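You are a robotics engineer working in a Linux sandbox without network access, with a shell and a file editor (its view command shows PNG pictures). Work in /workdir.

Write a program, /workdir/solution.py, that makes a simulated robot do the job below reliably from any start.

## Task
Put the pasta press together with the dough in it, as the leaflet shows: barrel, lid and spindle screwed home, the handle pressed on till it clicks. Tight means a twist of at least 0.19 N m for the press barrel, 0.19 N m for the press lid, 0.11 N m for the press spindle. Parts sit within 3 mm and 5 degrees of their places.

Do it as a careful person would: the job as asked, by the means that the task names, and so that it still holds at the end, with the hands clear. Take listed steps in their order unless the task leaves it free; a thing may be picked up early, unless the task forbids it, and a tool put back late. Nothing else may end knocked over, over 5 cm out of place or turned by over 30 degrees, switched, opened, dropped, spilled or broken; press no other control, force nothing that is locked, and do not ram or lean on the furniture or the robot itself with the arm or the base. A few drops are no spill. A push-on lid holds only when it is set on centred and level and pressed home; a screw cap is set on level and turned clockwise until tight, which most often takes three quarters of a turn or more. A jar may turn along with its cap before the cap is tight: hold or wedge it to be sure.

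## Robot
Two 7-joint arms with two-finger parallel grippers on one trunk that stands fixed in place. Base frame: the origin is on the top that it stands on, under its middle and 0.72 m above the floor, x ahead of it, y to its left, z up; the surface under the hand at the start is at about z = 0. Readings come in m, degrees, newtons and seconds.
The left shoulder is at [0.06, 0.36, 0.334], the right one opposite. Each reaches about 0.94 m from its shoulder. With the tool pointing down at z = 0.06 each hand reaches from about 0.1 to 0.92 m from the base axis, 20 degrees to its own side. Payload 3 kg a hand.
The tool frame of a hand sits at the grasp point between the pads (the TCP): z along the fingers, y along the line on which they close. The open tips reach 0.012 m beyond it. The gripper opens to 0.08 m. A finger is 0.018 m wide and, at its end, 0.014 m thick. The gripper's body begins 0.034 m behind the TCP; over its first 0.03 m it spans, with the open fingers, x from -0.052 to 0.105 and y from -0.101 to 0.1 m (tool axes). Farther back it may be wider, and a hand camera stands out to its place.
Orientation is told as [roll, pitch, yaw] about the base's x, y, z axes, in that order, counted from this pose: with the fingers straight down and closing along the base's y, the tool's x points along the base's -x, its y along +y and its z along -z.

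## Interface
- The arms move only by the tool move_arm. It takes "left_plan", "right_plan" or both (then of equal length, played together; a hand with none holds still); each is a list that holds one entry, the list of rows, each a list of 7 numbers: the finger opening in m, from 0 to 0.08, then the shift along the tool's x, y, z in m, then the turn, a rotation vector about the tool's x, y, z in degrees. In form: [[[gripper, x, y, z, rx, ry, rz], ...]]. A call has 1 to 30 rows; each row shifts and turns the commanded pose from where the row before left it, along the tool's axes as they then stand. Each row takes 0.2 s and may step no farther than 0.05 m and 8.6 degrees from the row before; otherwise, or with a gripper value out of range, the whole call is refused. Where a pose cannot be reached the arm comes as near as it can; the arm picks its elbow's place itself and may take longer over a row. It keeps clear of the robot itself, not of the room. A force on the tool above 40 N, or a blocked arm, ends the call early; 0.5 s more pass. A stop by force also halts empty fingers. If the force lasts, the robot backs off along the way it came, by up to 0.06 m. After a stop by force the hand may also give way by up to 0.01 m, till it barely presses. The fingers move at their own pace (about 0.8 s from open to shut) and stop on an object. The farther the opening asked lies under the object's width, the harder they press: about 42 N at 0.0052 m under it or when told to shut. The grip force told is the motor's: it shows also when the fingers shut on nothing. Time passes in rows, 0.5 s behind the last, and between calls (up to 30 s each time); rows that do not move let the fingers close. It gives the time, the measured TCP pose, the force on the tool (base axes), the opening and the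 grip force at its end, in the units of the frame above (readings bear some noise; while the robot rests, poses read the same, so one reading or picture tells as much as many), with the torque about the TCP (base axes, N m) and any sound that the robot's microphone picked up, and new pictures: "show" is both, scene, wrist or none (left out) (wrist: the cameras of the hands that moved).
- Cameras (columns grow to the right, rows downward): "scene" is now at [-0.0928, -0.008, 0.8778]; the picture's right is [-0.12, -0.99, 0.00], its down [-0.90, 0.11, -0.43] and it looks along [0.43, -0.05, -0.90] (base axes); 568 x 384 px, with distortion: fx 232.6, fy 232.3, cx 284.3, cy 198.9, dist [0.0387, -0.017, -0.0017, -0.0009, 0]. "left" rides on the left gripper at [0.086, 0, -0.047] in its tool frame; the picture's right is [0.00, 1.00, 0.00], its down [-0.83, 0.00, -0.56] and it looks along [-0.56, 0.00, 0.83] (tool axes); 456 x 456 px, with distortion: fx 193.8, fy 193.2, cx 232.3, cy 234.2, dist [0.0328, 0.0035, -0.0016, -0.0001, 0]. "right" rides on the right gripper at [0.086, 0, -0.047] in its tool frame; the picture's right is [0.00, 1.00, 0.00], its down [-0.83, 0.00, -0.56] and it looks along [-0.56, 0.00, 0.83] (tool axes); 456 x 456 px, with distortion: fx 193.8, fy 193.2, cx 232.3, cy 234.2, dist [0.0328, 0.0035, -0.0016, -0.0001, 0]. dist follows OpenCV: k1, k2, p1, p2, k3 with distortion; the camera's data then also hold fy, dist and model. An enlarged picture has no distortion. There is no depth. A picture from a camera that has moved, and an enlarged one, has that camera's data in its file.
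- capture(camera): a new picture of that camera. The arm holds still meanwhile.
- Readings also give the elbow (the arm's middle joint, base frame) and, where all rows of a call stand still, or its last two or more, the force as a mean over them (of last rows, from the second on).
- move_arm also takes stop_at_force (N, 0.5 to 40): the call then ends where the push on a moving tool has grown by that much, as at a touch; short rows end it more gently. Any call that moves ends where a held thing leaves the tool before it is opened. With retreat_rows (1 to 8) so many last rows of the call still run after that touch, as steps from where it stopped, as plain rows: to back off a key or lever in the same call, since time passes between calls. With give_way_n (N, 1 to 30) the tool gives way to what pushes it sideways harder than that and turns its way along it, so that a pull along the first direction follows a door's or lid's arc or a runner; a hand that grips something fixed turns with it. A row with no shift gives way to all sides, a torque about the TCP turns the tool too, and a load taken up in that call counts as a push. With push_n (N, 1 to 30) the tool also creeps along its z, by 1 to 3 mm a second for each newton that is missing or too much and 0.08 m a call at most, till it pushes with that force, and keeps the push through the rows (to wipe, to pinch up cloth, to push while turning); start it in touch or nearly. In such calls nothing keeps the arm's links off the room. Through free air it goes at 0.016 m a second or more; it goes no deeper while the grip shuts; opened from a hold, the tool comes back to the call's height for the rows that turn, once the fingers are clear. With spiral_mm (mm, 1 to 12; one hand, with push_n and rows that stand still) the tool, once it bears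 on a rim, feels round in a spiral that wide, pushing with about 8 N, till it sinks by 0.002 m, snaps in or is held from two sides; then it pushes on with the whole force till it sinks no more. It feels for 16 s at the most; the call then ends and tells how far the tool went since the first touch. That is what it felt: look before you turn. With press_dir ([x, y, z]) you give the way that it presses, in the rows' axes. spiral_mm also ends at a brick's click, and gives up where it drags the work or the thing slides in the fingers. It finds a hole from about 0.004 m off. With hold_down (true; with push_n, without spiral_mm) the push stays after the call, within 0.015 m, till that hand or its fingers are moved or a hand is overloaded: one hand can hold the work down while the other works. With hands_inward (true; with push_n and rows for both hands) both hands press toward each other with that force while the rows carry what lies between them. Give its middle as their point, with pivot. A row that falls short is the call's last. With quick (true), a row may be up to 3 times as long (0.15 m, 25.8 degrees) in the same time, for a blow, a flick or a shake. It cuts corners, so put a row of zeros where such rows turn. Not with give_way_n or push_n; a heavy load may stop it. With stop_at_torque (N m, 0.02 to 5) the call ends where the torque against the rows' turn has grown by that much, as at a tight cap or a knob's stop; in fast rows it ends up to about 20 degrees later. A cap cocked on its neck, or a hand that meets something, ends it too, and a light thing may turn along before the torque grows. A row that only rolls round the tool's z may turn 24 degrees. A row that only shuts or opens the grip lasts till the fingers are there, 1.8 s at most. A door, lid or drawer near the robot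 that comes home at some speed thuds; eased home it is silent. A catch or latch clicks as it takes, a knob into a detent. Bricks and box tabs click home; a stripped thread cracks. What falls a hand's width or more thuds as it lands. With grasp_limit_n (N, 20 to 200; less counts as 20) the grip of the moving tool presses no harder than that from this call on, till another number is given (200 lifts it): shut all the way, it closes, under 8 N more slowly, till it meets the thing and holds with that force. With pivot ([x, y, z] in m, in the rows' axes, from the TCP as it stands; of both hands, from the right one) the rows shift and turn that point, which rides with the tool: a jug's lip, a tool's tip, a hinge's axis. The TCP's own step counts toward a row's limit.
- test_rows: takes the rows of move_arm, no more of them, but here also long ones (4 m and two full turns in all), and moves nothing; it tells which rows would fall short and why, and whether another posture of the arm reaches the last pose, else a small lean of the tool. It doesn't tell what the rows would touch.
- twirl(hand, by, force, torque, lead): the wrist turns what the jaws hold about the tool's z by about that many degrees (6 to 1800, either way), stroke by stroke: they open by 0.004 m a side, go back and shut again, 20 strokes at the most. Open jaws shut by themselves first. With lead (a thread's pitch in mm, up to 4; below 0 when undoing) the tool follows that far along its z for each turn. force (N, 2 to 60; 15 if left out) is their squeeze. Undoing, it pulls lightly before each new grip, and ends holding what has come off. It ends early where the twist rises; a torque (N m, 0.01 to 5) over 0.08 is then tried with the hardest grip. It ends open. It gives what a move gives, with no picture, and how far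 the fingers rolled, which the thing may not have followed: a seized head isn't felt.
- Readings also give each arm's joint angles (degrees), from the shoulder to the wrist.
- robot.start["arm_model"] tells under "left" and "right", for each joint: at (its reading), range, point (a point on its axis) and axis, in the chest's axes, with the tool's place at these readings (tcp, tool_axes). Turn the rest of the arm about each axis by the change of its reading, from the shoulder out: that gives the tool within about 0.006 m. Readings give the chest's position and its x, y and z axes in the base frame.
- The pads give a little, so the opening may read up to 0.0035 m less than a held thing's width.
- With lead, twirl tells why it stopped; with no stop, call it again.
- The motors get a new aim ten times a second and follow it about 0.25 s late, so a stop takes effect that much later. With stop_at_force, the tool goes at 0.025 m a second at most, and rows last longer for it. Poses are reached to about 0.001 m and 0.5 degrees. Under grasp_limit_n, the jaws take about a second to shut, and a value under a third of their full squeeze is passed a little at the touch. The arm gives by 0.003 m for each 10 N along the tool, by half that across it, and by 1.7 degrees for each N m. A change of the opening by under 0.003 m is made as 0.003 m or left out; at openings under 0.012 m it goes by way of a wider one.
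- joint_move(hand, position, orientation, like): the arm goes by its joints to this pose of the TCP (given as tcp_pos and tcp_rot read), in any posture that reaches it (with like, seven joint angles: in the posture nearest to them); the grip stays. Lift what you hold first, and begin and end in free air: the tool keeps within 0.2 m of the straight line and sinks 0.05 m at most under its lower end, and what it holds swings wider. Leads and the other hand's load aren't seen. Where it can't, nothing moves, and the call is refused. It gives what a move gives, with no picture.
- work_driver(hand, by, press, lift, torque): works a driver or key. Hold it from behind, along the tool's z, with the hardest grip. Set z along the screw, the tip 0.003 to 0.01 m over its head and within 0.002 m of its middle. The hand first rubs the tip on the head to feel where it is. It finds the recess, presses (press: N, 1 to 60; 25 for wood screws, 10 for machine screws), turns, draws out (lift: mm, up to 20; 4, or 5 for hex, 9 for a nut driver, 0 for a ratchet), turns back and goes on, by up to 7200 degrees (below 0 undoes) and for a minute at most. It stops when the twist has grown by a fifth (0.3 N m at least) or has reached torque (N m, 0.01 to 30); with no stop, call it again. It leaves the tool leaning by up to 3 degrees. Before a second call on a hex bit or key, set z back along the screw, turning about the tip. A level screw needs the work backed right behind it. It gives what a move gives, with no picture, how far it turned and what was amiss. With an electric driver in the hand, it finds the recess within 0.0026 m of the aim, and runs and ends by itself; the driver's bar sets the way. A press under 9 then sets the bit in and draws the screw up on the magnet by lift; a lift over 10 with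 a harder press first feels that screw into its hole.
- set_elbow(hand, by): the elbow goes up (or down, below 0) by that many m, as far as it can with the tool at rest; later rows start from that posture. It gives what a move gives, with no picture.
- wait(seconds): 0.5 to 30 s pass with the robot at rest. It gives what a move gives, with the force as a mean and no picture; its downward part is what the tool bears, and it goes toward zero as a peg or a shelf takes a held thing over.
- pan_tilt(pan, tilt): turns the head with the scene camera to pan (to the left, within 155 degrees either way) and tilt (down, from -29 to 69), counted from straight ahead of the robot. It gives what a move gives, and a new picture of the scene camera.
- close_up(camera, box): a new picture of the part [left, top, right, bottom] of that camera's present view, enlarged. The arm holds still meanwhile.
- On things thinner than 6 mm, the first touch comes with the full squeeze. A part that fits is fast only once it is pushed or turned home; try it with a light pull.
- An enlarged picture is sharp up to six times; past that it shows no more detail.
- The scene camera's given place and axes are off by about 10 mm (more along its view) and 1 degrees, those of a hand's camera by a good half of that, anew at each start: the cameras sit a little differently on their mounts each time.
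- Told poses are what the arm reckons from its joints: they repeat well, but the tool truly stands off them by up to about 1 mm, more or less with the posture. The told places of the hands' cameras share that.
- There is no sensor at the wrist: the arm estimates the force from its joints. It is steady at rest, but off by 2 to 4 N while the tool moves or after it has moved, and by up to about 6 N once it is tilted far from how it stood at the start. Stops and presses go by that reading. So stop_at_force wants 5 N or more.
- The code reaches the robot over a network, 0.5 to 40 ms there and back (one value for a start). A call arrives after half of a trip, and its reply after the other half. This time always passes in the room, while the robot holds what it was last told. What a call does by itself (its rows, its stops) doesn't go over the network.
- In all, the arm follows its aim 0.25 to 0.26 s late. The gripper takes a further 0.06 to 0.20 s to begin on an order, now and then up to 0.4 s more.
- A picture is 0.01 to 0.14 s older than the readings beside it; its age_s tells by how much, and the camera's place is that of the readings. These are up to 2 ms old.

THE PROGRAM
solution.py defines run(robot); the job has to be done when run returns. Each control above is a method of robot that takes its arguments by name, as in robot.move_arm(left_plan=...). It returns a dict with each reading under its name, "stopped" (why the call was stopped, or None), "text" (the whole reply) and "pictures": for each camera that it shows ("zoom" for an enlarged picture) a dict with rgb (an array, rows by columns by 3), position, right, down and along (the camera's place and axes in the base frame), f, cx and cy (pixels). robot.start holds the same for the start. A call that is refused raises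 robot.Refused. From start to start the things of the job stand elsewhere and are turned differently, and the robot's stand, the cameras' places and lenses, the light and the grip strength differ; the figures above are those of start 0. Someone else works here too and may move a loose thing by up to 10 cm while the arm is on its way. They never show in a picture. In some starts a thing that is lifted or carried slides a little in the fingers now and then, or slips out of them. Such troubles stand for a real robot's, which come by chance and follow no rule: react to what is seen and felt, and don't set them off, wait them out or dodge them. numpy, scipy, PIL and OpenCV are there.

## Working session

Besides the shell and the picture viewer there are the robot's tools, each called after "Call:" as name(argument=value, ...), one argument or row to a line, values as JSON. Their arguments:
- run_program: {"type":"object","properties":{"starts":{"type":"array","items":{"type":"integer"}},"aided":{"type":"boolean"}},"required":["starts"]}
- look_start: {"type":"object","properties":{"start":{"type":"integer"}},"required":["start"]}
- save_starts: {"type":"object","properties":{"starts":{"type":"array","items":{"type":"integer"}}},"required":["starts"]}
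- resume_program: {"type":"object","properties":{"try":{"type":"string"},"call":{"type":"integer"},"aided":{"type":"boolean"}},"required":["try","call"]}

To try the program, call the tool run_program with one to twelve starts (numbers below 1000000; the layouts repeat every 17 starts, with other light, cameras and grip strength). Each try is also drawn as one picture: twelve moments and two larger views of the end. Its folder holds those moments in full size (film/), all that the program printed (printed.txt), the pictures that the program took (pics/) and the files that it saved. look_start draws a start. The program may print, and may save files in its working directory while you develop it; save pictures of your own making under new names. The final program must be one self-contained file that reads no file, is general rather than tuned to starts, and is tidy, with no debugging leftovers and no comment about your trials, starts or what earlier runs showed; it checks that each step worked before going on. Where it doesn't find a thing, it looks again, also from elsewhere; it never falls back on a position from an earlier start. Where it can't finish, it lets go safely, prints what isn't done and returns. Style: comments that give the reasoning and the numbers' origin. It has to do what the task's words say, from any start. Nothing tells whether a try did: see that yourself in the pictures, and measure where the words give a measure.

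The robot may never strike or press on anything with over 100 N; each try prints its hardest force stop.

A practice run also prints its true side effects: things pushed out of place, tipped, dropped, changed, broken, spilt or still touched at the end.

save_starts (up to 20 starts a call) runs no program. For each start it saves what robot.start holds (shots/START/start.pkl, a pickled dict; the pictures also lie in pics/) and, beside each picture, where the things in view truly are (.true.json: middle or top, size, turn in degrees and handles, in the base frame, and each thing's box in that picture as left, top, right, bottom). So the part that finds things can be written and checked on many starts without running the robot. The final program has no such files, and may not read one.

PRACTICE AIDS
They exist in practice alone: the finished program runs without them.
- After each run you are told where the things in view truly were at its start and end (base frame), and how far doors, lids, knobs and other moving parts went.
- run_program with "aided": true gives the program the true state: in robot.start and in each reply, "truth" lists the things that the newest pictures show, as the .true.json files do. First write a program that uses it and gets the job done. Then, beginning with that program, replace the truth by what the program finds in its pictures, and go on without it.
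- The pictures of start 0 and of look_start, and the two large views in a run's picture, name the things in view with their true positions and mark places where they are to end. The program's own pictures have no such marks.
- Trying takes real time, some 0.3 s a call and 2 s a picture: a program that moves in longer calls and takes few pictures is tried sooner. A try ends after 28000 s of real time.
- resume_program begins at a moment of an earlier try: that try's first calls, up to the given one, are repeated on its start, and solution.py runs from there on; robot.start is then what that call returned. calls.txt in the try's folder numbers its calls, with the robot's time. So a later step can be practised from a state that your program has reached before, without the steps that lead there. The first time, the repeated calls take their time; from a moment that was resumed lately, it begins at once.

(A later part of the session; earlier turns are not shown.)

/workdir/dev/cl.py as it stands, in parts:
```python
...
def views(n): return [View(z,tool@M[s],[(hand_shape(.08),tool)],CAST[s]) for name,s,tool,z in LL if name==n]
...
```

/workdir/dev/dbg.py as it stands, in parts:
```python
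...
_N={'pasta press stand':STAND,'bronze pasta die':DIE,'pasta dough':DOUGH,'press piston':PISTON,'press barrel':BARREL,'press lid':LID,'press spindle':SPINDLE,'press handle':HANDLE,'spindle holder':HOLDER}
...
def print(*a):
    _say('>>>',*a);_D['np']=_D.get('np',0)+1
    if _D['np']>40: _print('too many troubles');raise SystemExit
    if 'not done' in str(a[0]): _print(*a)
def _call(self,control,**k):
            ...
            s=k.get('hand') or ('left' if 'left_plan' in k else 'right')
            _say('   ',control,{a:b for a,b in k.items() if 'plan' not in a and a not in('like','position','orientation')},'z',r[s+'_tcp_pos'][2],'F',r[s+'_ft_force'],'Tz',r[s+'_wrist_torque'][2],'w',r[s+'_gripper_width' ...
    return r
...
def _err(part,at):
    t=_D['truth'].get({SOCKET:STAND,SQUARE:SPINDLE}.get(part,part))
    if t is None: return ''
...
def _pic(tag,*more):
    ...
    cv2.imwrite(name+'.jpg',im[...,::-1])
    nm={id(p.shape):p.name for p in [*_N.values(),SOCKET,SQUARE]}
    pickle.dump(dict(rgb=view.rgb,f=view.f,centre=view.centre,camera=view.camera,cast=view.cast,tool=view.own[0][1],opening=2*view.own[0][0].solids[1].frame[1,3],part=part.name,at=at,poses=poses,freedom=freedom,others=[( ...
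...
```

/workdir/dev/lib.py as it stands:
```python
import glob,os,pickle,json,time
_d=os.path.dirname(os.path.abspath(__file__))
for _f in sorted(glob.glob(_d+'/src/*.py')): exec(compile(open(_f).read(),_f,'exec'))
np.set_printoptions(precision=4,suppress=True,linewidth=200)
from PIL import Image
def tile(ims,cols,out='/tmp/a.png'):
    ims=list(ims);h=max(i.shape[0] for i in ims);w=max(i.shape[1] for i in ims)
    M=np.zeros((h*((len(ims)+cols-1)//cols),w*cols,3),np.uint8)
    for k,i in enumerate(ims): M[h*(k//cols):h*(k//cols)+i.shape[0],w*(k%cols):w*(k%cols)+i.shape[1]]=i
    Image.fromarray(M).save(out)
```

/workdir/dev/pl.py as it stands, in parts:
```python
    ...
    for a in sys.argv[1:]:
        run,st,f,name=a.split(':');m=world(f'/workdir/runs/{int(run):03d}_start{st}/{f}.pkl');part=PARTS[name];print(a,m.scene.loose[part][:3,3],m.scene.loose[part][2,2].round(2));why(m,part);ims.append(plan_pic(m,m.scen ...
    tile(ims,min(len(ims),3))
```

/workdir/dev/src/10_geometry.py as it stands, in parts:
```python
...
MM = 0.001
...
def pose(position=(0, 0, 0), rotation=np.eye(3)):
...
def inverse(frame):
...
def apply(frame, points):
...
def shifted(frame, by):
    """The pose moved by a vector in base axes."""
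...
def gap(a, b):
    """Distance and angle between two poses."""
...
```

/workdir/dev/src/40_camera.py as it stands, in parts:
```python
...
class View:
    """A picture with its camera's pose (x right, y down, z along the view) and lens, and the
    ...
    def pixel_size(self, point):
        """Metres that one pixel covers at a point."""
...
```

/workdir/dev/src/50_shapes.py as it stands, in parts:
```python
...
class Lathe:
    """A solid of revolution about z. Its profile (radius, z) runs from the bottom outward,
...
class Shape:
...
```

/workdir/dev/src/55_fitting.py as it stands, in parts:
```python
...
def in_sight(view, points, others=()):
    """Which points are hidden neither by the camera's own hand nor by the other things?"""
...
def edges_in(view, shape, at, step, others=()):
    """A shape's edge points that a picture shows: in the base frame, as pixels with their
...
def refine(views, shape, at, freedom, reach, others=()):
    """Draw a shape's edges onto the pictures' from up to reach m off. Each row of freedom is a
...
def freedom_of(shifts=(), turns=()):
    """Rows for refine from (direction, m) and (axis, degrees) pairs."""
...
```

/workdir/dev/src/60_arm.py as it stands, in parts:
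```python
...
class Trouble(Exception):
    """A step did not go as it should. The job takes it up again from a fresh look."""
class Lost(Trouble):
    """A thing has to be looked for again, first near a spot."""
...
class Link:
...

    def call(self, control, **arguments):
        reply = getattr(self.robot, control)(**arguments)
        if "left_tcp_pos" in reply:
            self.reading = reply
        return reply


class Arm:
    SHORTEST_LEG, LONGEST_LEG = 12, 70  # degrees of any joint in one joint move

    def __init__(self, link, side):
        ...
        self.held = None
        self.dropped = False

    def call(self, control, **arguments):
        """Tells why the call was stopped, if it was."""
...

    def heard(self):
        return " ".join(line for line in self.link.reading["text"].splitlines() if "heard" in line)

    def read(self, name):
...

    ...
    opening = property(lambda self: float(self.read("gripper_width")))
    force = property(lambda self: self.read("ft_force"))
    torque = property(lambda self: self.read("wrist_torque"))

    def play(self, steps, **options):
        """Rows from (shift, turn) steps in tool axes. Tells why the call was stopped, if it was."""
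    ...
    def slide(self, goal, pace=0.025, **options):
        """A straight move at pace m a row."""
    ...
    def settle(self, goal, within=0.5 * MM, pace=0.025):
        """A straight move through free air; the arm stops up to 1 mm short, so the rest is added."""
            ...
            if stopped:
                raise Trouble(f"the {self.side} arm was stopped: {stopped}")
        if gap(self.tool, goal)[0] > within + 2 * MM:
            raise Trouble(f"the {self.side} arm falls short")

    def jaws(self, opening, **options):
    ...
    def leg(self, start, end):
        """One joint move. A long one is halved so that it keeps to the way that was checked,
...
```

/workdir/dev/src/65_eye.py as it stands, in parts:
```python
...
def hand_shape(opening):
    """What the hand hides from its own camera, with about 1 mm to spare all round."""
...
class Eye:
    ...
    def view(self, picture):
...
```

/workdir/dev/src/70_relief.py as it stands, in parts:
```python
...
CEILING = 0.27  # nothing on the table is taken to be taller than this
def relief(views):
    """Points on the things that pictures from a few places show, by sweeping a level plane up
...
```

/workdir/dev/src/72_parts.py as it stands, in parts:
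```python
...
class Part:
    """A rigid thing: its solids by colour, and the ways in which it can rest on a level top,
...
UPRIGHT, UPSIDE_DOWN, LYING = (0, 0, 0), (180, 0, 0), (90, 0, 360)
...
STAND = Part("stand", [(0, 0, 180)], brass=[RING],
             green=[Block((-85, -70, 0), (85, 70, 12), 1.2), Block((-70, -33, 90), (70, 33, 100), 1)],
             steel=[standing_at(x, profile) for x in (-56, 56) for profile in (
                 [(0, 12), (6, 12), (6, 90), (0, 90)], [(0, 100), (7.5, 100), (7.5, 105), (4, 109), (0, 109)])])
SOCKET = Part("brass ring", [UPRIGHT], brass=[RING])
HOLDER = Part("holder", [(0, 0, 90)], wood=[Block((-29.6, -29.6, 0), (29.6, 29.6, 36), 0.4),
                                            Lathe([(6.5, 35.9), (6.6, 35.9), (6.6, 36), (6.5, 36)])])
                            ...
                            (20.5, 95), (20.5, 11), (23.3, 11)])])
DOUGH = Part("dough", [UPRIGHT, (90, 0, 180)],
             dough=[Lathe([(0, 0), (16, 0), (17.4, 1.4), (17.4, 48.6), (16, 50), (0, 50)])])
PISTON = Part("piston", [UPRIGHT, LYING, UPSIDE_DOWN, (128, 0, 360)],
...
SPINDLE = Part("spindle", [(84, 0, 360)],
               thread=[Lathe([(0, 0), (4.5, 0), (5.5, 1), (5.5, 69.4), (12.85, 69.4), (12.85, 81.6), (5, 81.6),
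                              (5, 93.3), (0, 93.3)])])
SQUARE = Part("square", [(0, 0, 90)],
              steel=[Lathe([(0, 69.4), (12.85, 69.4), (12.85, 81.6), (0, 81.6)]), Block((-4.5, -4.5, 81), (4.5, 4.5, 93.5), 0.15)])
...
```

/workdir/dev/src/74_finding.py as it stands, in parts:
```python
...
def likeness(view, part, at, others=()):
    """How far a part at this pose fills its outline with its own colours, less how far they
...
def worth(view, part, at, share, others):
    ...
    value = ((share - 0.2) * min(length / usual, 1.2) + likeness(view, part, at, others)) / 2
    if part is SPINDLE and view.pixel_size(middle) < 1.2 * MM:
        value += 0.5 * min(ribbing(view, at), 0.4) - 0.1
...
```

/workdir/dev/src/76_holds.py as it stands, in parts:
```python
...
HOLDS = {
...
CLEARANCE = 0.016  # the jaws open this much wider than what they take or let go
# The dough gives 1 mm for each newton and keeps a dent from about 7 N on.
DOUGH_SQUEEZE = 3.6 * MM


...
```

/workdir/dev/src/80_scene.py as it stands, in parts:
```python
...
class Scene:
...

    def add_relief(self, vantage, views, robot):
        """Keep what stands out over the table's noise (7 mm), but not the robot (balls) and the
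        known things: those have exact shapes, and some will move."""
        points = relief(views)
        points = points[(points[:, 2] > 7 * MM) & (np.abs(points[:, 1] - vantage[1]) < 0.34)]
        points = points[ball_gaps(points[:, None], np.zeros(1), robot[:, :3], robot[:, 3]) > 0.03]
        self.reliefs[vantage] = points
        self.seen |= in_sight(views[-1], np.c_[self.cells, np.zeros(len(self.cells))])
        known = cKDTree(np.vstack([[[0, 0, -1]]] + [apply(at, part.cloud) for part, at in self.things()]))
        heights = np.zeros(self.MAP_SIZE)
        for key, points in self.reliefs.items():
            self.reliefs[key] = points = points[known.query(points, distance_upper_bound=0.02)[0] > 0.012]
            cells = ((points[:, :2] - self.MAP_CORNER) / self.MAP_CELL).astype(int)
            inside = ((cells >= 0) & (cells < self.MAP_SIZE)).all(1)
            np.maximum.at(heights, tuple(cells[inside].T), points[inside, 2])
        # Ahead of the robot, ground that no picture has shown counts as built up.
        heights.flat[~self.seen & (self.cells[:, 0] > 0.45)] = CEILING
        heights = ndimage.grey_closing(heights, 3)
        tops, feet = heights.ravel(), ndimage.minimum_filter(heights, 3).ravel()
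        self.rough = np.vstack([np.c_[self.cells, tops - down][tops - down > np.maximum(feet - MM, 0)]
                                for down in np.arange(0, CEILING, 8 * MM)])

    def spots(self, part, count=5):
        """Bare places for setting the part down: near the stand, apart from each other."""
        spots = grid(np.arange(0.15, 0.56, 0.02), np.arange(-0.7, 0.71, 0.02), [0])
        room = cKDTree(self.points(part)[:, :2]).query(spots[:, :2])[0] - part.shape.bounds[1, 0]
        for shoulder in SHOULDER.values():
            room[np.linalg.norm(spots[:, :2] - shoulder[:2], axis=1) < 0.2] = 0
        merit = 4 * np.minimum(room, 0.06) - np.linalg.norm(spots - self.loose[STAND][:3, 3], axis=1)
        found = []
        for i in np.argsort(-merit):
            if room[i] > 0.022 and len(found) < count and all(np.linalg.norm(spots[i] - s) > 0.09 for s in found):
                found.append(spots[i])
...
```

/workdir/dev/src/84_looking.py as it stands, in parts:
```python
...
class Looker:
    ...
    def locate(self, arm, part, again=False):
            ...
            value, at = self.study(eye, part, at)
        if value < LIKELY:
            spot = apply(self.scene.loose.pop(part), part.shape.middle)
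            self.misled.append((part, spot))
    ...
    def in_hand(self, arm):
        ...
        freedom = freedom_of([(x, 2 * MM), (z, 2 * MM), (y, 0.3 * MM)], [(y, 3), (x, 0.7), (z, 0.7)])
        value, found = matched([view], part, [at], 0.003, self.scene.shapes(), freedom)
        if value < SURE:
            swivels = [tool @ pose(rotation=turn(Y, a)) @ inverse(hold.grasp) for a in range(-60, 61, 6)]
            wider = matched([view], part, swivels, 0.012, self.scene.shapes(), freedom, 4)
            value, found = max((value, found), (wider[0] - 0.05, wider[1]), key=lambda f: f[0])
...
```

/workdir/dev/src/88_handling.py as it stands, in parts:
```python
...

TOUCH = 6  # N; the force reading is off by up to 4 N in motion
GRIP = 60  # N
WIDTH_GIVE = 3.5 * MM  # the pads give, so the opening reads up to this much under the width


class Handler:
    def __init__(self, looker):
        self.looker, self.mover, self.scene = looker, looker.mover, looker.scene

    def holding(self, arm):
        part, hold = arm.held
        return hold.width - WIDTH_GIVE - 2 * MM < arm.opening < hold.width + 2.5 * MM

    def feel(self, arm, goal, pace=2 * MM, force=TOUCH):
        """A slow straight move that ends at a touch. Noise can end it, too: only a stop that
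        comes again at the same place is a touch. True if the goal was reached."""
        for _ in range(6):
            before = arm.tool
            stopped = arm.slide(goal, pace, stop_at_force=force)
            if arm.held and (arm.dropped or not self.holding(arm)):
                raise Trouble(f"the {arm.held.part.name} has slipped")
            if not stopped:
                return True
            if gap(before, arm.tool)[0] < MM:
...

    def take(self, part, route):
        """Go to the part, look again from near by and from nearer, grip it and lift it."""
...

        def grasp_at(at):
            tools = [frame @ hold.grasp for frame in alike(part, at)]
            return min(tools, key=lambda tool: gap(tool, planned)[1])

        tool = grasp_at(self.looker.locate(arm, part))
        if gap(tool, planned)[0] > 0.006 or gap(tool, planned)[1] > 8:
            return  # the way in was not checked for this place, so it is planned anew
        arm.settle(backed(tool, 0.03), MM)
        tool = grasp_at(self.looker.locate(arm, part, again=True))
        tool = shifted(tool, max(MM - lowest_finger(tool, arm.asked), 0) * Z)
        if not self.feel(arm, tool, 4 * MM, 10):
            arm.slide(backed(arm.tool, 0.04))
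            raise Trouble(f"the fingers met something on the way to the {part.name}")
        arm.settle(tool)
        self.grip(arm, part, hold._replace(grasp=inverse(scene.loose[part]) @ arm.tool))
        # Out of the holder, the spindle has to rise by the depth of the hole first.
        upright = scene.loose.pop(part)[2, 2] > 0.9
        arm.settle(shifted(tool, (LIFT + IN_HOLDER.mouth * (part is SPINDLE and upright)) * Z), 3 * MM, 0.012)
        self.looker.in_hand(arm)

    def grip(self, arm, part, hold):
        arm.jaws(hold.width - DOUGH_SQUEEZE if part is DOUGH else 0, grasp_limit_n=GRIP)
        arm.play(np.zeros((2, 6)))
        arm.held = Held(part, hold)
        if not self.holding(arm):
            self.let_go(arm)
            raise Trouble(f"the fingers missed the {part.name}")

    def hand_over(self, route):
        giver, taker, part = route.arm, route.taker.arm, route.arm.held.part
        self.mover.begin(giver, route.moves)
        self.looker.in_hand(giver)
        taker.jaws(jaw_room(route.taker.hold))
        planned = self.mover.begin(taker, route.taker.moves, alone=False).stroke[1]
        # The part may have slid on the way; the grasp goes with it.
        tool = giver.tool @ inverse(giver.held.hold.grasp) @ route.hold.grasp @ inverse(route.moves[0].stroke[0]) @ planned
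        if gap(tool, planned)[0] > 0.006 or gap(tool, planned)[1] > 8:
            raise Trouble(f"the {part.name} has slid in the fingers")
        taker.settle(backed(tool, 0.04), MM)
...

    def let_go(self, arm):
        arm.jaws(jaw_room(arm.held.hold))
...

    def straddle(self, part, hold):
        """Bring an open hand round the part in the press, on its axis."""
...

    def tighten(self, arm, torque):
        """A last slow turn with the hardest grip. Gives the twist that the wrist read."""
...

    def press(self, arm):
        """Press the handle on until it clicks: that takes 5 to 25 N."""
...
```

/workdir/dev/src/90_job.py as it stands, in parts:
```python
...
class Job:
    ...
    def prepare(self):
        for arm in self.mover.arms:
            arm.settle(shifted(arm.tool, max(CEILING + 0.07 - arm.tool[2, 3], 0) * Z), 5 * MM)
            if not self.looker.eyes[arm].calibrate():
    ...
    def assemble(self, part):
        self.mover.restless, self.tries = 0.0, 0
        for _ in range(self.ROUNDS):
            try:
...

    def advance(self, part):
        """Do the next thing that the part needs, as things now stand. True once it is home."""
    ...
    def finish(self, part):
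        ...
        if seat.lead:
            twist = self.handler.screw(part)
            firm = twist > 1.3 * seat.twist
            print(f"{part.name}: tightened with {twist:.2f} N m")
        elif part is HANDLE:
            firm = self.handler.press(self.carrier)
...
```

View /tmp/a.png

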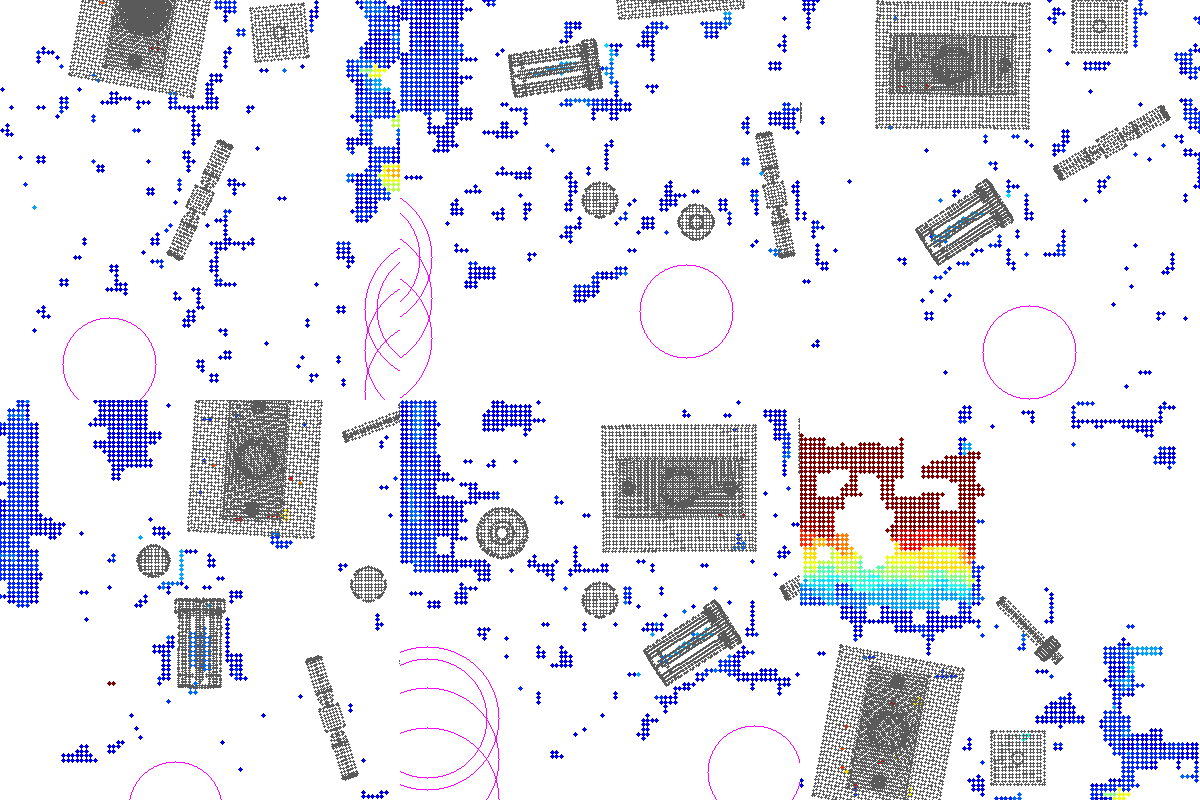

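```bash
cd /workdir; W=170 dev/lg 28 2 'dough|left the tool|lowered' 400 | grep -v vantage | awk 'NR>3' | grep -v "aim_" | head -42; echo; W=170 dev/lg 28 1 'dough' 400 | grep -v vantage | head -8;  W=170 dev/lg 28 1 'die|left the' 400 | grep -v vantage | grep -B4 -A3 "left the tool" | head -14; grep -h -m2 "twirl" runs/028_start0/log.txt | cut -c1-400
```

```text
[436] FIRST dough merit -1.26 left hold p[ 0. 0. 46.] tilt 0.0 w35 q [-36. 43. 84. 151. -67. 47. 28.] seat None 
[446] d027_locate_dough w 0.76 at [ 0.2721 0.0252 -0.0001] tilt 0.1 yaw 0 err [ 0.2 0.2 -0.1] true 0/173
[447] d028_locate_dough w 0.78 at [ 0.2721 0.0252 -0.0001] tilt 0.2 yaw 0 err [ 0.1 0.2 -0.1] true 0/173
[453] move_arm {grasp_limit_n: 60} z 0.0456 F [0.4, 1.7, 1.3] Tz 0.06 w 0.0314  the held thing left the tool
[454] move_arm {} z 0.0456 F [0.4, 1.7, 1.3] Tz 0.06 w 0.0314  the held thing left the tool
[456] move_arm {} z 0.0762 F [-0.7, -0.5, -2.2] Tz -0.05 w 0.0314  the held thing left the tool
[456] >>> dough: the left arm was stopped:  the held thing left the tool
[462] joint_move {hand: left} z 0.3953 F [-0.6, -0.5, 0.9] Tz -0.06 w 0.0314 stopped (left hand): the held thing left the tool
[462] >>> dough: the left arm was stopped: stopped (left hand): the held thing left the tool
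[470] dough [0.3354 0.1126 0.0174] tilt 90 err [-0.6 -0.4 0.4] true 90/153
[470] FIRST dough merit -inf
[470] >>> dough: no hand can take it
[498] dough [0.3354 0.1127 0.0174] tilt 90 err [-0.6 -0.3 0.4] true 90/153
[498] FIRST dough merit -inf
[498] >>> dough: no hand can take it
[524] dough [0.3352 0.1122 0.0174] tilt 90 err [-0.8 -0.8 0.4] true 90/153
[524] FIRST dough merit -inf
[524] >>> dough: no hand can take it
[552] dough [0.3347 0.1122 0.0174] tilt 90 err [-1.3 -0.8 0.4] true 90/153
[552] FIRST dough merit -inf
[552] >>> dough: no hand can take it
[580] dough [0.3351 0.1121 0.0174] tilt 90 err [-0.9 -0.9 0.4] true 90/153
[580] FIRST dough merit -1.81 right hold p[-2.6 0. 38.5] tilt -60.0 w35 q [60. 45. 1. 87. -2. 78. -2.] seat None 
[612] d029_locate_dough w 0.87 at [0.3253 0.09 0.0185] tilt 90.6 yaw -115 err [ 0.5 -0.7 1.2] true 90/153
[615] d030_locate_dough w 0.77 at [0.3251 0.0903 0.018 ] tilt 90.1 yaw -95 err [ 0.3 -0.3 0.9] true 90/153
[619] move_arm {grasp_limit_n: 60} z 0.0206 F [-1.0, -0.5, 0.9] Tz 0.1 w 0.0304  the held thing left the tool
[621] d031_hand_dough w 0.56 at [0.3248 0.0918 0.0459] tilt 91.4 yaw -115 err [ 1.1 1.1 -11.8] true 90/153 hold p[-15.4 -0.5 36.6] tilt -61.4 w35 open 0.0304 grip 4.3
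[621] NEXT dough merit -0.32 right hold p[-15.4 -0.5 36.6] tilt -61.4 w35 q [ 43. 31. -3. 88. -0. 122. -182.] seat 0.195 [ 0.3853 -0.0871] 
[633] d032_hand_dough w 0.57 at [ 0.4081 -0.0668 0.2361] tilt 0.5 yaw -139 err [-7.8 -9. 2.1] true 1/-10 hold p[-15.2 -0.7 36.5] tilt -61.4 w35 open 0.0304 grip 4.2
[637] d034_hand_dough w 0.57 at [ 0.3842 -0.0896 0.2204] tilt 0.2 yaw -138 err [-7.9 -8.6 2.4] true 1/-10 hold p[-15.3 -0.7 36.4] tilt -61.4 w35 open 0.0304 grip 4.1
[640] d036_hand_dough w 0.54 at [ 0.3826 -0.0906 0.2032] tilt 16.9 yaw -138 err [-4. -5.8 4.2] true 1/-10 hold p[-15.3 -0.8 36.4] tilt -61.2 w35 open 0.0304 grip 4.2
[644] d038_hand_dough w 0.53 at [ 0.389 -0.0847 0.2005] tilt 9.5 yaw -138 err [-1. -2.9 2.2] true 1/-10 hold p[-15.2 -0.7 36.5] tilt -61.0 w35 open 0.0304 grip 4.0
[647] d040_hand_dough w 0.54 at [ 0.3889 -0.0855 0.2008] tilt 9.4 yaw -138 err [-1. -2.7 2.4] true 1/-10 hold p[-15.2 -0.7 36.5] tilt -61.0 w35 open 0.0304 grip 4.7
[652] lowered [-0.3 0.3 21.5] F [-1.7 -1.5 1.2]
[652] >>> dough: the dough does not go in
[655] NEXT dough merit -0.27 right hold p[-15.2 -0.7 36.5] tilt -61.0 w35 q [ 43. 31. -3. 88. -0. 122. -182.] seat 0.195 [ 0.3853 -0.0871] 
[656] d042_hand_dough w 0.57 at [ 0.411 -0.0646 0.242 ] tilt 6.3 yaw -138 err [-8. -8.4 2.8] true 4/-15 hold p[-14.3 -0.7 31.5] tilt -63.8 w35 open 0.0304 grip 3.0
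[661] d044_hand_dough w 0.56 at [ 0.385 -0.0877 0.2213] tilt 3.6 yaw -138 err [-7.2 -7.8 3.2] true 1/-15 hold p[-13.7 -0.7 31.7] tilt -63.5 w35 open 0.0304 grip 3.5
[664] d046_hand_dough w 0.55 at [ 0.3822 -0.0906 0.2053] tilt 11.9 yaw -138 err [-4.8 -6.3 6.8] true 2/-15 hold p[-10.5 -0.7 30.1] tilt -51.3 w35 open 0.0304 grip 3.6
[668] d048_hand_dough w 0.56 at [ 0.3864 -0.0876 0.1986] tilt 1.2 yaw -139 err [-3.2 -5.3 2.6] true 14/-16 hold p[-7.7 -0.7 32.1] tilt -49.8 w35 open 0.0304 grip 2.9
[671] d050_hand_dough w 0.55 at [ 0.3854 -0.0892 0.2006] tilt 1.8 yaw -139 err [-4.1 -4.7 2.6] true 15/-16 hold p[-7.9 -0.6 31.8] tilt -51.4 w35 open 0.0304 grip 3.4
[682] lowered [-0.5 -0.4 9.6] F [0.9 0.4 1.4]

[93] dough [ 0.4532 -0.1044 0.0251] tilt 0 err [-2.8 -0.4 0.1] true 0/119
[454] d001_locate_die w 0.73 at [ 0.1271 0.0966 -0.0002] tilt 0.1 yaw 0 err [ 0.1 -0.4 -0.2] true 0/121
[457] d002_locate_die w 0.77 at [ 0.127 0.0969 -0.0005] tilt 0.1 yaw 0 err [-0. -0.2 -0.5] true 0/121
[466] d003_hand_die w 0.83 at [0.1274 0.0975 0.039 ] tilt 0.5 yaw 1 err [ 0.4 -0.6 -1. ] true 0/121 hold p[-0.5 -0.2 17.9] tilt -0.3 w38 open 0.0372 grip 44.0
[466] NEXT die merit -1.25 right hold p[-0.5 -0.2 17.9] tilt -0.3 w38 q [ 35. 6. 12. 135. -2. 39. 43.] seat 0.11 [0.4121 0.011 ] 
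[468] joint_move {hand: right} z 0.0684 F [-1.4, 1.6, -0.9] Tz -0.13 w 0.0 stopped (right hand): the held thing left the tool
[468] >>> die: the right arm was stopped: stopped (right hand): the held thing left the tool
[483] die [0.1422 0.1345 0.008 ] tilt 0 err [-2.8 0.5 0. ] true 0/117
[483] FIRST die merit -3.54 left hold p[ 0. 0. 17.5] tilt 0.0 w38 q [ 24. 13. 55. 156. 148. -20. -11.] seat None 
[525] d004_locate_die w 0.71 at [ 0.145 0.1347 -0.0001] tilt 0.1 yaw -0 err [ 0. 0.8 -0.1] true 0/117
[315 c87]     twirl {'hand': 'right', 'by': 1800, 'force': 25, 'lead': 2, 'torque': 0.41800000000000004} z 0.1811 F [-0.5, -0.3, 3.8] Tz 0.1 w 0.0705 strokes: 8 | stopped: the twist at the wrist rose to the torque asked for
[348 c87]     twirl {'hand': 'right', 'by': 1800, 'force': 25, 'lead': 2, 'torque': 0.41800000000000004} z 0.1827 F [0.6, -0.5, 0.3] Tz 0.11 w 0.0699 strokes: 2 | stopped: the twist at the wrist rose to the torque asked for
```

```bash
cd /workdir/dev; python3 m.py 28 2 30 31 32; cp /tmp/a.png /tmp/b.png; python3 m.py 28 0 35 41 87; python3 -c "
import cv2,numpy as np
cv2.imwrite('/tmp/a.png',np.vstack([cv2.imread('/tmp/b.png'),cv2.imread('/tmp/a.png')]))"
```

```text
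(no output)
```

View /tmp/a.png

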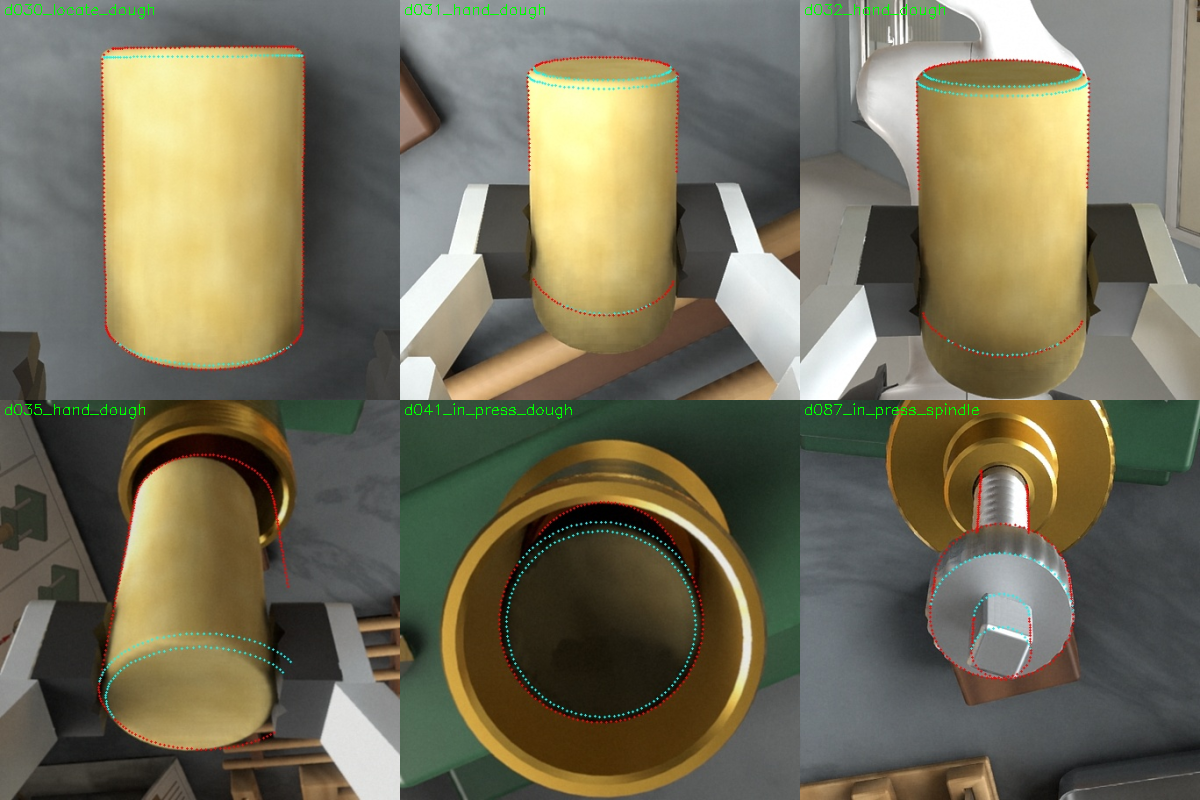

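```bash
cd /workdir/dev; cat > off.py <<'E'
from lib import *
import sys
PARTS={p.name:p for p in (STAND,HOLDER,SOCKET,SQUARE,*SEATS)}
def files(pat): return sorted(glob.glob('/workdir/runs/'+pat+'.pkl'))
def ld(f):
    d=pickle.load(open(f,'rb'));v=View(dict(rgb=d['rgb'],f=d['f'][0],fy=d['f'][1],cx=d['centre'][0],cy=d['centre'][1]),d['camera'],[(hand_shape(d['opening']),d['tool'])],d['cast'])
    d['view']=v;d['P']=PARTS[d['part']];d['others']=[(PARTS[n].shape,a) for n,a in d['others']];d['tag']='/'.join(f.split('/')[-2:])[:-4]
    t=d['truth'].get({'brass ring':'stand','square':'spindle'}.get(d['part'],d['part']));d['T']=t
    return d
def over(v,shape,at,others=(),n=400):
    im=v.rgb.copy();p,px,nn,wt=edges_in(v,shape,at,5*v.pixel_size(apply(at,shape.middle)),others)
    for u,k in zip(px,wt): cv2.circle(im,(int(round(u[0])),int(round(u[1]))),1,(255,0,0) if k==1 else (0,255,255),-1)
    return cv2.resize(im,(n,n),interpolation=cv2.INTER_AREA)
E
cat > q.py <<'E'
from off import *
for f in files('028_start0/d03[0135]_hand_dough')+files('028_start2/d03[1248]_hand_dough'):
    d=ld(f);s=d['tag']+f" open {d['opening']:.4f} size {d['T'].get('size')}"
    at0=pose(np.array(d['T']['centre']),d['poses'][0][:3,:3])@pose(-DOUGH.shape.middle)
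    print(s);R=[]
    for sx,sy,sz in itertools.product((1,1.03,1.06,1.1),(.85,.87,.89,.91),(1,1.03,1.06)):
        sh=Shape(Lathe([(0, 0), (16, 0), (17.4, 1.4), (17.4, 48.6), (16, 50), (0, 50)],pose([0,0,.025])@np.diag([sx,sy,sz,1])@pose([0,0,-.025])))
        x,y,z=d['tool'][:3,:3].T
        a,share=refine([d['view']],sh,at0,freedom_of([(x, 1 * MM), (z, 1 * MM), (y, 0.5 * MM)], [(y, 3), (x, 0.7), (z, 0.7)]),.002)
        e=(apply(a,sh.middle)-d['T']['centre'])@d['tool'][:3,:3]*1000
        R.append((round(share-.05*np.linalg.norm(e),2),round(share,2),sx,sy,sz,e.round(1)))
    print('   ',*sorted(R,key=lambda r:-r[0])[:3])
for f in files('028_start0/d0*spindle'):
    d=ld(f);v=d['view'];a,share=refine([v],SPINDLE.shape,d['at'],d['freedom'],.0005,d['others'])
    print(d['tag'],f"share {share:.2f} like {likeness(v,SPINDLE,a,d['others']):.2f} rib {ribbing(v,a):.2f} px {v.pixel_size(a[:3,3])*1000:.2f}")
E
timeout 500 ./py q.py
```

```text
028_start0/d030_hand_dough open 0.0302 size [0.035, 0.035, 0.05]
    (np.float64(0.11), 0.12, 1, 0.85, 1.06, array([-0. ,  0. ,  0.1])) (np.float64(0.11), 0.12, 1, 0.87, 1.06, array([-0. , -0. ,  0.2])) (np.float64(0.11), 0.13, 1, 0.89, 1, array([ 0.3, -0.2,  0.3]))
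028_start0/d031_hand_dough open 0.0302 size [0.035, 0.035, 0.05]
    (np.float64(0.13), 0.15, 1, 0.91, 1, array([ 0.2, -0.2,  0.3])) (np.float64(0.13), 0.14, 1.03, 0.85, 1, array([0.2, 0. , 0.1])) (np.float64(0.13), 0.15, 1.03, 0.85, 1.06, array([-0.1, -0.3,  0.1]))
028_start0/d033_hand_dough open 0.0302 size [0.035, 0.035, 0.05]
    (np.float64(0.3), 0.35, 1, 0.87, 1.06, array([ 0.9, -0.2, -0. ])) (np.float64(0.29), 0.32, 1, 0.89, 1.06, array([ 0.4, -0.2,  0.3])) (np.float64(0.29), 0.33, 1, 0.91, 1.06, array([-0.2,  0.1,  0.8]))
028_start0/d035_hand_dough open 0.0302 size [0.035, 0.035, 0.05]
    (np.float64(0.3), 0.33, 1, 0.91, 1, array([-0.1, -0.4, -0.4])) (np.float64(0.3), 0.35, 1, 0.91, 1.06, array([ 0.3, -0.4,  0.8])) (np.float64(0.29), 0.34, 1, 0.89, 1.06, array([ 0.9, -0.5,  0.3]))
028_start2/d031_hand_dough open 0.0304 size [0.035, 0.035, 0.05]
    (np.float64(0.17), 0.21, 1, 0.85, 1, array([-0.9,  0.2,  0. ])) (np.float64(0.16), 0.19, 1.03, 0.85, 1.03, array([-0. ,  0.2,  0.5])) (np.float64(0.16), 0.2, 1.1, 0.85, 1, array([-0.6,  0.2,  0.3]))
028_start2/d032_hand_dough open 0.0304 size [0.035, 0.035, 0.05]
    (np.float64(0.79), 0.84, 1, 0.89, 1, array([-0.3,  1. ,  0.1])) (np.float64(0.78), 0.84, 1.03, 0.89, 1, array([-0.5,  1. ,  0.5])) (np.float64(0.76), 0.84, 1.06, 0.89, 1, array([-0.8,  1. ,  0.8]))
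028_start2/d034_hand_dough open 0.0304 size [0.035, 0.035, 0.05]
    (np.float64(0.8), 0.84, 1, 0.89, 1, array([-0.4,  0.5, -0.3])) (np.float64(0.79), 0.84, 1.03, 0.89, 1, array([-0.7,  0.5,  0. ])) (np.float64(0.79), 0.85, 1.06, 0.89, 1, array([-0.9,  0.6,  0.4]))
028_start2/d038_hand_dough open 0.0304 size [0.035, 0.035, 0.05]
    (np.float64(0.21), 0.22, 1, 0.85, 1.03, array([-0.2,  0.1,  0.1])) (np.float64(0.21), 0.23, 1.06, 0.85, 1, array([-0.4, -0. , -0.1])) (np.float64(0.19), 0.21, 1.06, 0.85, 1.03, array([0.2, 0. , 0.3]))
028_start0/d067_locate_spindle share 0.52 like 0.45 rib 0.32 px 0.29
028_start0/d068_locate_spindle share 0.43 like 0.43 rib 0.21 px 0.20
028_start0/d069_locate_spindle share 0.44 like 0.54 rib 0.80 px 0.30
028_start0/d070_locate_spindle share 0.43 like 0.51 rib 0.75 px 0.25
028_start0/d071_hand_spindle share 0.37 like 0.77 rib 0.55 px 0.28
028_start0/d072_hand_spindle share 0.49 like 0.43 rib 0.68 px 0.27
028_start0/d074_hand_spindle share 0.49 like 0.43 rib 0.72 px 0.26
028_start0/d076_hand_spindle share 0.53 like 0.43 rib 0.69 px 0.27
028_start0/d078_locate_spindle share 0.57 like 0.54 rib 0.02 px 0.27
028_start0/d079_locate_spindle share 0.56 like 0.63 rib 0.03 px 0.24
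028_start0/d080_hand_spindle share 0.51 like 0.65 rib 0.46 px 0.33
028_start0/d081_hand_spindle share 0.68 like 0.46 rib 0.34 px 0.34
028_start0/d083_hand_spindle share 0.68 like 0.50 rib 0.36 px 0.34
028_start0/d085_hand_spindle share 0.68 like 0.52 rib 0.34 px 0.34
028_start0/d087_in_press_spindle share 0.56 like 0.37 rib 0.05 px 0.22
```

```bash
cd /workdir/dev; cat > ed.py <<'E'
def sub(f,a,b,n=1):
    p=f if '/' in f or f=='dbg.py' else 'src/'+f
    s=open(p).read();assert a in s,(f,a);open(p,'w').write(s.replace(a,b,n))
def cut(f,a,b,new):
    p=f if '/' in f or f=='dbg.py' else 'src/'+f
    s=open(p).read();i=s.index(a);j=s.index(b,i) if b else len(s);open(p,'w').write(s[:i]+new+s[j:])
E
python3 - <<'E'
from ed import *
cut('80_scene.py','    def add_relief','    def spots','''    def add_relief(self, vantage, views, robot):
        """Keep what stands out over the table's noise (7 mm), but not the robot (balls) and the
        known things: those have exact shapes, and some will move."""
        points = relief(views)
        points = points[(points[:, 2] > 7 * MM) & (np.abs(points[:, 1] - vantage[1]) < 0.34)]
        points = points[ball_gaps(points[:, None], np.zeros(1), robot[:, :3], robot[:, 3]) > 0.03]
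        self.reliefs[vantage] = points
        self.seen |= in_sight(views[-1], np.c_[self.cells, np.zeros(len(self.cells))])
        known = np.vstack([[[-1, 0, 0]]] + [apply(at, part.cloud) for part, at in self.things()])
        solid, plan = cKDTree(known), cKDTree(known[:, :2])
        heights = np.zeros(self.MAP_SIZE)
        for key, points in self.reliefs.items():
            # Highlights on metal seem to lie at any depth, so all over a thing's plan view goes, too.
            points = points[(solid.query(points, distance_upper_bound=0.03)[0] > 0.02)
                            & (plan.query(points[:, :2], distance_upper_bound=0.03)[0] > 0.008)]
            self.reliefs[key] = points
            cells = ((points[:, :2] - self.MAP_CORNER) / self.MAP_CELL).astype(int)
            inside = ((cells >= 0) & (cells < self.MAP_SIZE)).all(1)
            np.maximum.at(heights, tuple(cells[inside].T), points[inside, 2])
        # The arm's shadow moves between the pictures and shows as low thin lines, and a chance match
        # as a speck. So a low thing has to be 2 cm broad, and a higher one cover six cells.
        heights = ndimage.grey_closing(heights, 3)
        patches = ndimage.label(heights > 0.018, np.ones((3, 3)))[0]
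        real = (patches > 0) & (np.bincount(patches.ravel())[patches] >= 6)
        heights = np.where(real, heights, ndimage.grey_opening(heights, 4)) - 3 * MM
        # Ahead of the robot, ground that no picture has shown counts as built up.
        heights.flat[~self.seen & (self.cells[:, 0] > 0.45)] = CEILING
        tops, feet = heights.ravel(), ndimage.minimum_filter(heights, 3).ravel()
        self.rough = np.vstack([np.c_[self.cells, tops - down][tops - down > np.maximum(feet - MM, 0)]
                                for down in np.arange(0, CEILING, 8 * MM)])

''')
sub('72_parts.py','''DOUGH = Part("dough", [UPRIGHT, (90, 0, 180)],
             dough=[Lathe([(0, 0), (16, 0), (17.4, 1.4), (17.4, 48.6), (16, 50), (0, 50)])])''',
'''ROLL = [(0, 0), (16, 0), (17.4, 1.4), (17.4, 48.6), (16, 50), (0, 50)]
DOUGH = Part("dough", [UPRIGHT, (90, 0, 180)], dough=[Lathe(ROLL)])
# In the jaws the dough flattens to their opening, along its whole length.
SQUEEZED = Part("dough", [UPRIGHT], dough=[Lathe(ROLL, np.diag([1, 0.875, 1, 1]))])''')
sub('74_finding.py','if part is SPINDLE and view.pixel_size(middle) < 1.2 * MM:','if part is SPINDLE and view.pixel_size(middle) < 1.2 * MM and at[2, 2] < 0.7:')
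sub('76_holds.py','''# The dough gives 1 mm for each newton and keeps a dent from about 7 N on.
DOUGH_SQUEEZE = 3.6 * MM
''','')
sub('84_looking.py','''        if value < LIKELY:
            spot = apply(self.scene.loose.pop''','''        if value < FAINT + 0.05 * (not again):
            spot = apply(self.scene.loose.pop''')
sub('84_looking.py','''        value, found = matched([view], part, [at], 0.003, self.scene.shapes(), freedom)''','''        model = SQUEEZED if part is DOUGH else part
        value, found = matched([view], model, [at], 0.003, self.scene.shapes(), freedom)''')
sub('84_looking.py','wider = matched([view], part,','wider = matched([view], model,')
cut('60_arm.py','    def call(self, control, **arguments):\n        """Tells','    def heard','''    def call(self, control, **arguments):
        """Tells why the call was stopped, if it was. The robot also tells of a loss where a soft
        thing merely gives, so it is the grip that says whether the part is still there."""
        stopped = self.link.call(control, **arguments)["stopped"]
        if self.held and not self.gripping:
            part, self.held = self.held.part, None
            raise Lost(part, self.tool[:3, 3], f"the {part.name} has slipped out of the fingers")
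        return None if stopped and "left the tool" in stopped else stopped

''')
sub('60_arm.py','''        self.dropped = False
''','')
sub('60_arm.py','''    force = property(lambda self: self.read("ft_force"))
    torque = property(lambda self: self.read("wrist_torque"))
''','''    squeeze = property(lambda self: float(self.read("gripper_force")))
    gripping = property(lambda self: self.squeeze > 1.5 and self.opening > 3 * MM)
    force = property(lambda self: self.read("ft_force"))
''')
sub('60_arm.py','''                    raise Trouble(f"the {self.side} arm was stopped: {stopped}")
                return True
''','''                    raise Trouble(f"the {self.side} arm was stopped: {stopped}")
                left = np.abs(self.joints - end).max()
                return self.leg(self.joints, end) if 10 < left < span - 1 and self.link.reading["stopped"] else True
''')
cut('88_handling.py','TOUCH =','    def take(','''TOUCH = 6  # N; the force reading is off by up to 4 N in motion
WIDTH_GIVE = 3.5 * MM  # the pads give, so the opening reads up to this much under the width
# The dough gives 1 mm for each newton and keeps a dent from about 7 N on.
DOUGH_SQUEEZE, DOUGH_GIVE = 5.2, 1 * MM


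class Handler:
    def __init__(self, looker):
        self.looker, self.mover, self.scene = looker, looker.mover, looker.scene

    def feel(self, arm, goal, pace=2 * MM, force=TOUCH):
        """A slow straight move that ends at a touch. Noise can end it, too: only a stop that
        comes again at the same place is a touch. True if the goal was reached."""
        for _ in range(8):
            before = arm.tool
            arm.slide(goal, pace, stop_at_force=force)
            if not arm.link.reading["stopped"]:
                return True
            if gap(before, arm.tool)[0] < MM:
                break
        return False

''')
cut('88_handling.py','        def grasp_at(at):','    def hand_over(','''        def grasp_at(at):
            frame = min(alike(part, at), key=lambda frame: gap(frame @ hold.grasp, planned)[1])
            return frame, frame @ hold.grasp

        frame, tool = grasp_at(self.looker.locate(arm, part))
        if gap(tool, planned)[0] > 0.008 or gap(tool, planned)[1] > 8:
            return  # the way in was not checked for this place, so it is planned anew
        arm.settle(backed(tool, 0.03), MM)
        frame, tool = grasp_at(self.looker.locate(arm, part, again=True))
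        tool = shifted(tool, max(MM - lowest_finger(tool, arm.asked), 0) * Z)
        if not self.feel(arm, tool, 4 * MM, 10):
            arm.slide(backed(arm.tool, 0.04))
            raise Trouble(f"the fingers met something on the way to the {part.name}")
        arm.settle(tool)
        self.grip(arm, part, hold._replace(grasp=inverse(frame) @ arm.tool))
        # Out of the holder, the spindle has to rise by the depth of the hole first.
        upright = scene.loose.pop(part)[2, 2] > 0.9
        arm.settle(shifted(tool, (LIFT + IN_HOLDER.mouth * (part is SPINDLE and upright)) * Z), 3 * MM, 0.012)
        self.looker.in_hand(arm)

    def grip(self, arm, part, hold):
        """Rigid parts get the full grip. The jaws stop up to 1 mm off the opening asked, so
        on the dough they are shut anew until the squeeze is right."""
        opening = hold.width - DOUGH_SQUEEZE * DOUGH_GIVE if part is DOUGH else 0
        for _ in range(3):
            arm.jaws(opening)
            arm.play(np.zeros((3, 6)))
            if part is not DOUGH or not 1.5 < arm.squeeze < DOUGH_SQUEEZE - 1:
                break
            opening -= 0.7 * (DOUGH_SQUEEZE - arm.squeeze) * DOUGH_GIVE
            arm.jaws(hold.width + 4 * MM)
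        least = opening - 2 * MM if part is DOUGH else hold.width - WIDTH_GIVE - MM
        if not (arm.gripping and least < arm.opening < hold.width + 2 * MM):
            self.let_go(arm, hold)
            raise Trouble(f"the fingers missed the {part.name}")
        arm.held = Held(part, hold)

''')
cut('88_handling.py','    def let_go(','    def straddle','''    def let_go(self, arm, hold=None):
        hold, arm.held = hold or arm.held.hold, None
        arm.jaws(jaw_room(hold))
        arm.settle(backed(arm.tool, 0.05), 3 * MM, 0.012)

    def screw(self, part):
        """Turn a part that rests on its thread clockwise. True once the twist that is asked for
        has stopped the wrist twice running. That is well over what counts as tight, as the
        wrist's reading is off by about 0.1 N m."""
        seat, hold = SEATS[part], HOLDS[part][0]
        arm = next((arm for arm in self.mover.arms if arm.held), None) or self.straddle(part, hold)
        arm.held, stops = None, 0  # it is the thread that holds it from now on
        for _ in range(8):
            stopped = arm.call("twirl", hand=arm.side, by=60 if stops else 1800, force=25, lead=seat.lead,
                               torque=seat.twist + 0.22)
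            stops = stops + 1 if stopped and "torque asked" in stopped else 0
            if stops == 2:
                break
        self.let_go(arm, hold)
        return stops == 2

''')
cut('88_handling.py','    def tighten','    def press','')
sub('90_job.py','''            twist = self.handler.screw(part)
            firm = twist > 1.3 * seat.twist
            print(f"{part.name}: tightened with {twist:.2f} N m")
''','''            firm = self.handler.screw(part)
''')
cut('90_job.py','        for arm in self.mover.arms:\n            if arm.held:','\n\ndef run','''        if self.carrier:
            self.carrier.slide(shifted(self.carrier.tool, LIFT * Z), 0.012)
''')
cut('90_job.py','        for _ in range(self.ROUNDS):','    def advance','''        trouble = None
        for _ in range(self.ROUNDS):
            try:
                if trouble:
                    self.recover(trouble)
                trouble = None
                if self.advance(part):
                    return True
            except Trouble as new:
                print(f"{part.name}: {new}")
                trouble = new
        return False

''')
sub('dbg.py',"extra.split(' | ',1)[-1].replace","('grip %.1f '%r[s+'_gripper_force'])+' | '.join(x for x in extra.split(' | ') if 'joints allow' not in x).replace")
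sub('dbg.py',"nm={id(p.shape):p.name for p in [*_N.values(),SOCKET,SQUARE]}","nm={id(p.shape):p.name for p in [*_N.values(),SOCKET,SQUARE,SQUEEZED]}")
sub('dbg.py',"SQUARE:SPINDLE}","SQUARE:SPINDLE,SQUEEZED:DOUGH}",9)
sub('dbg.py',"_D['np']>40","_D['np']>14")
E
./build.sh dbg.py
```

```text
(no output)
```

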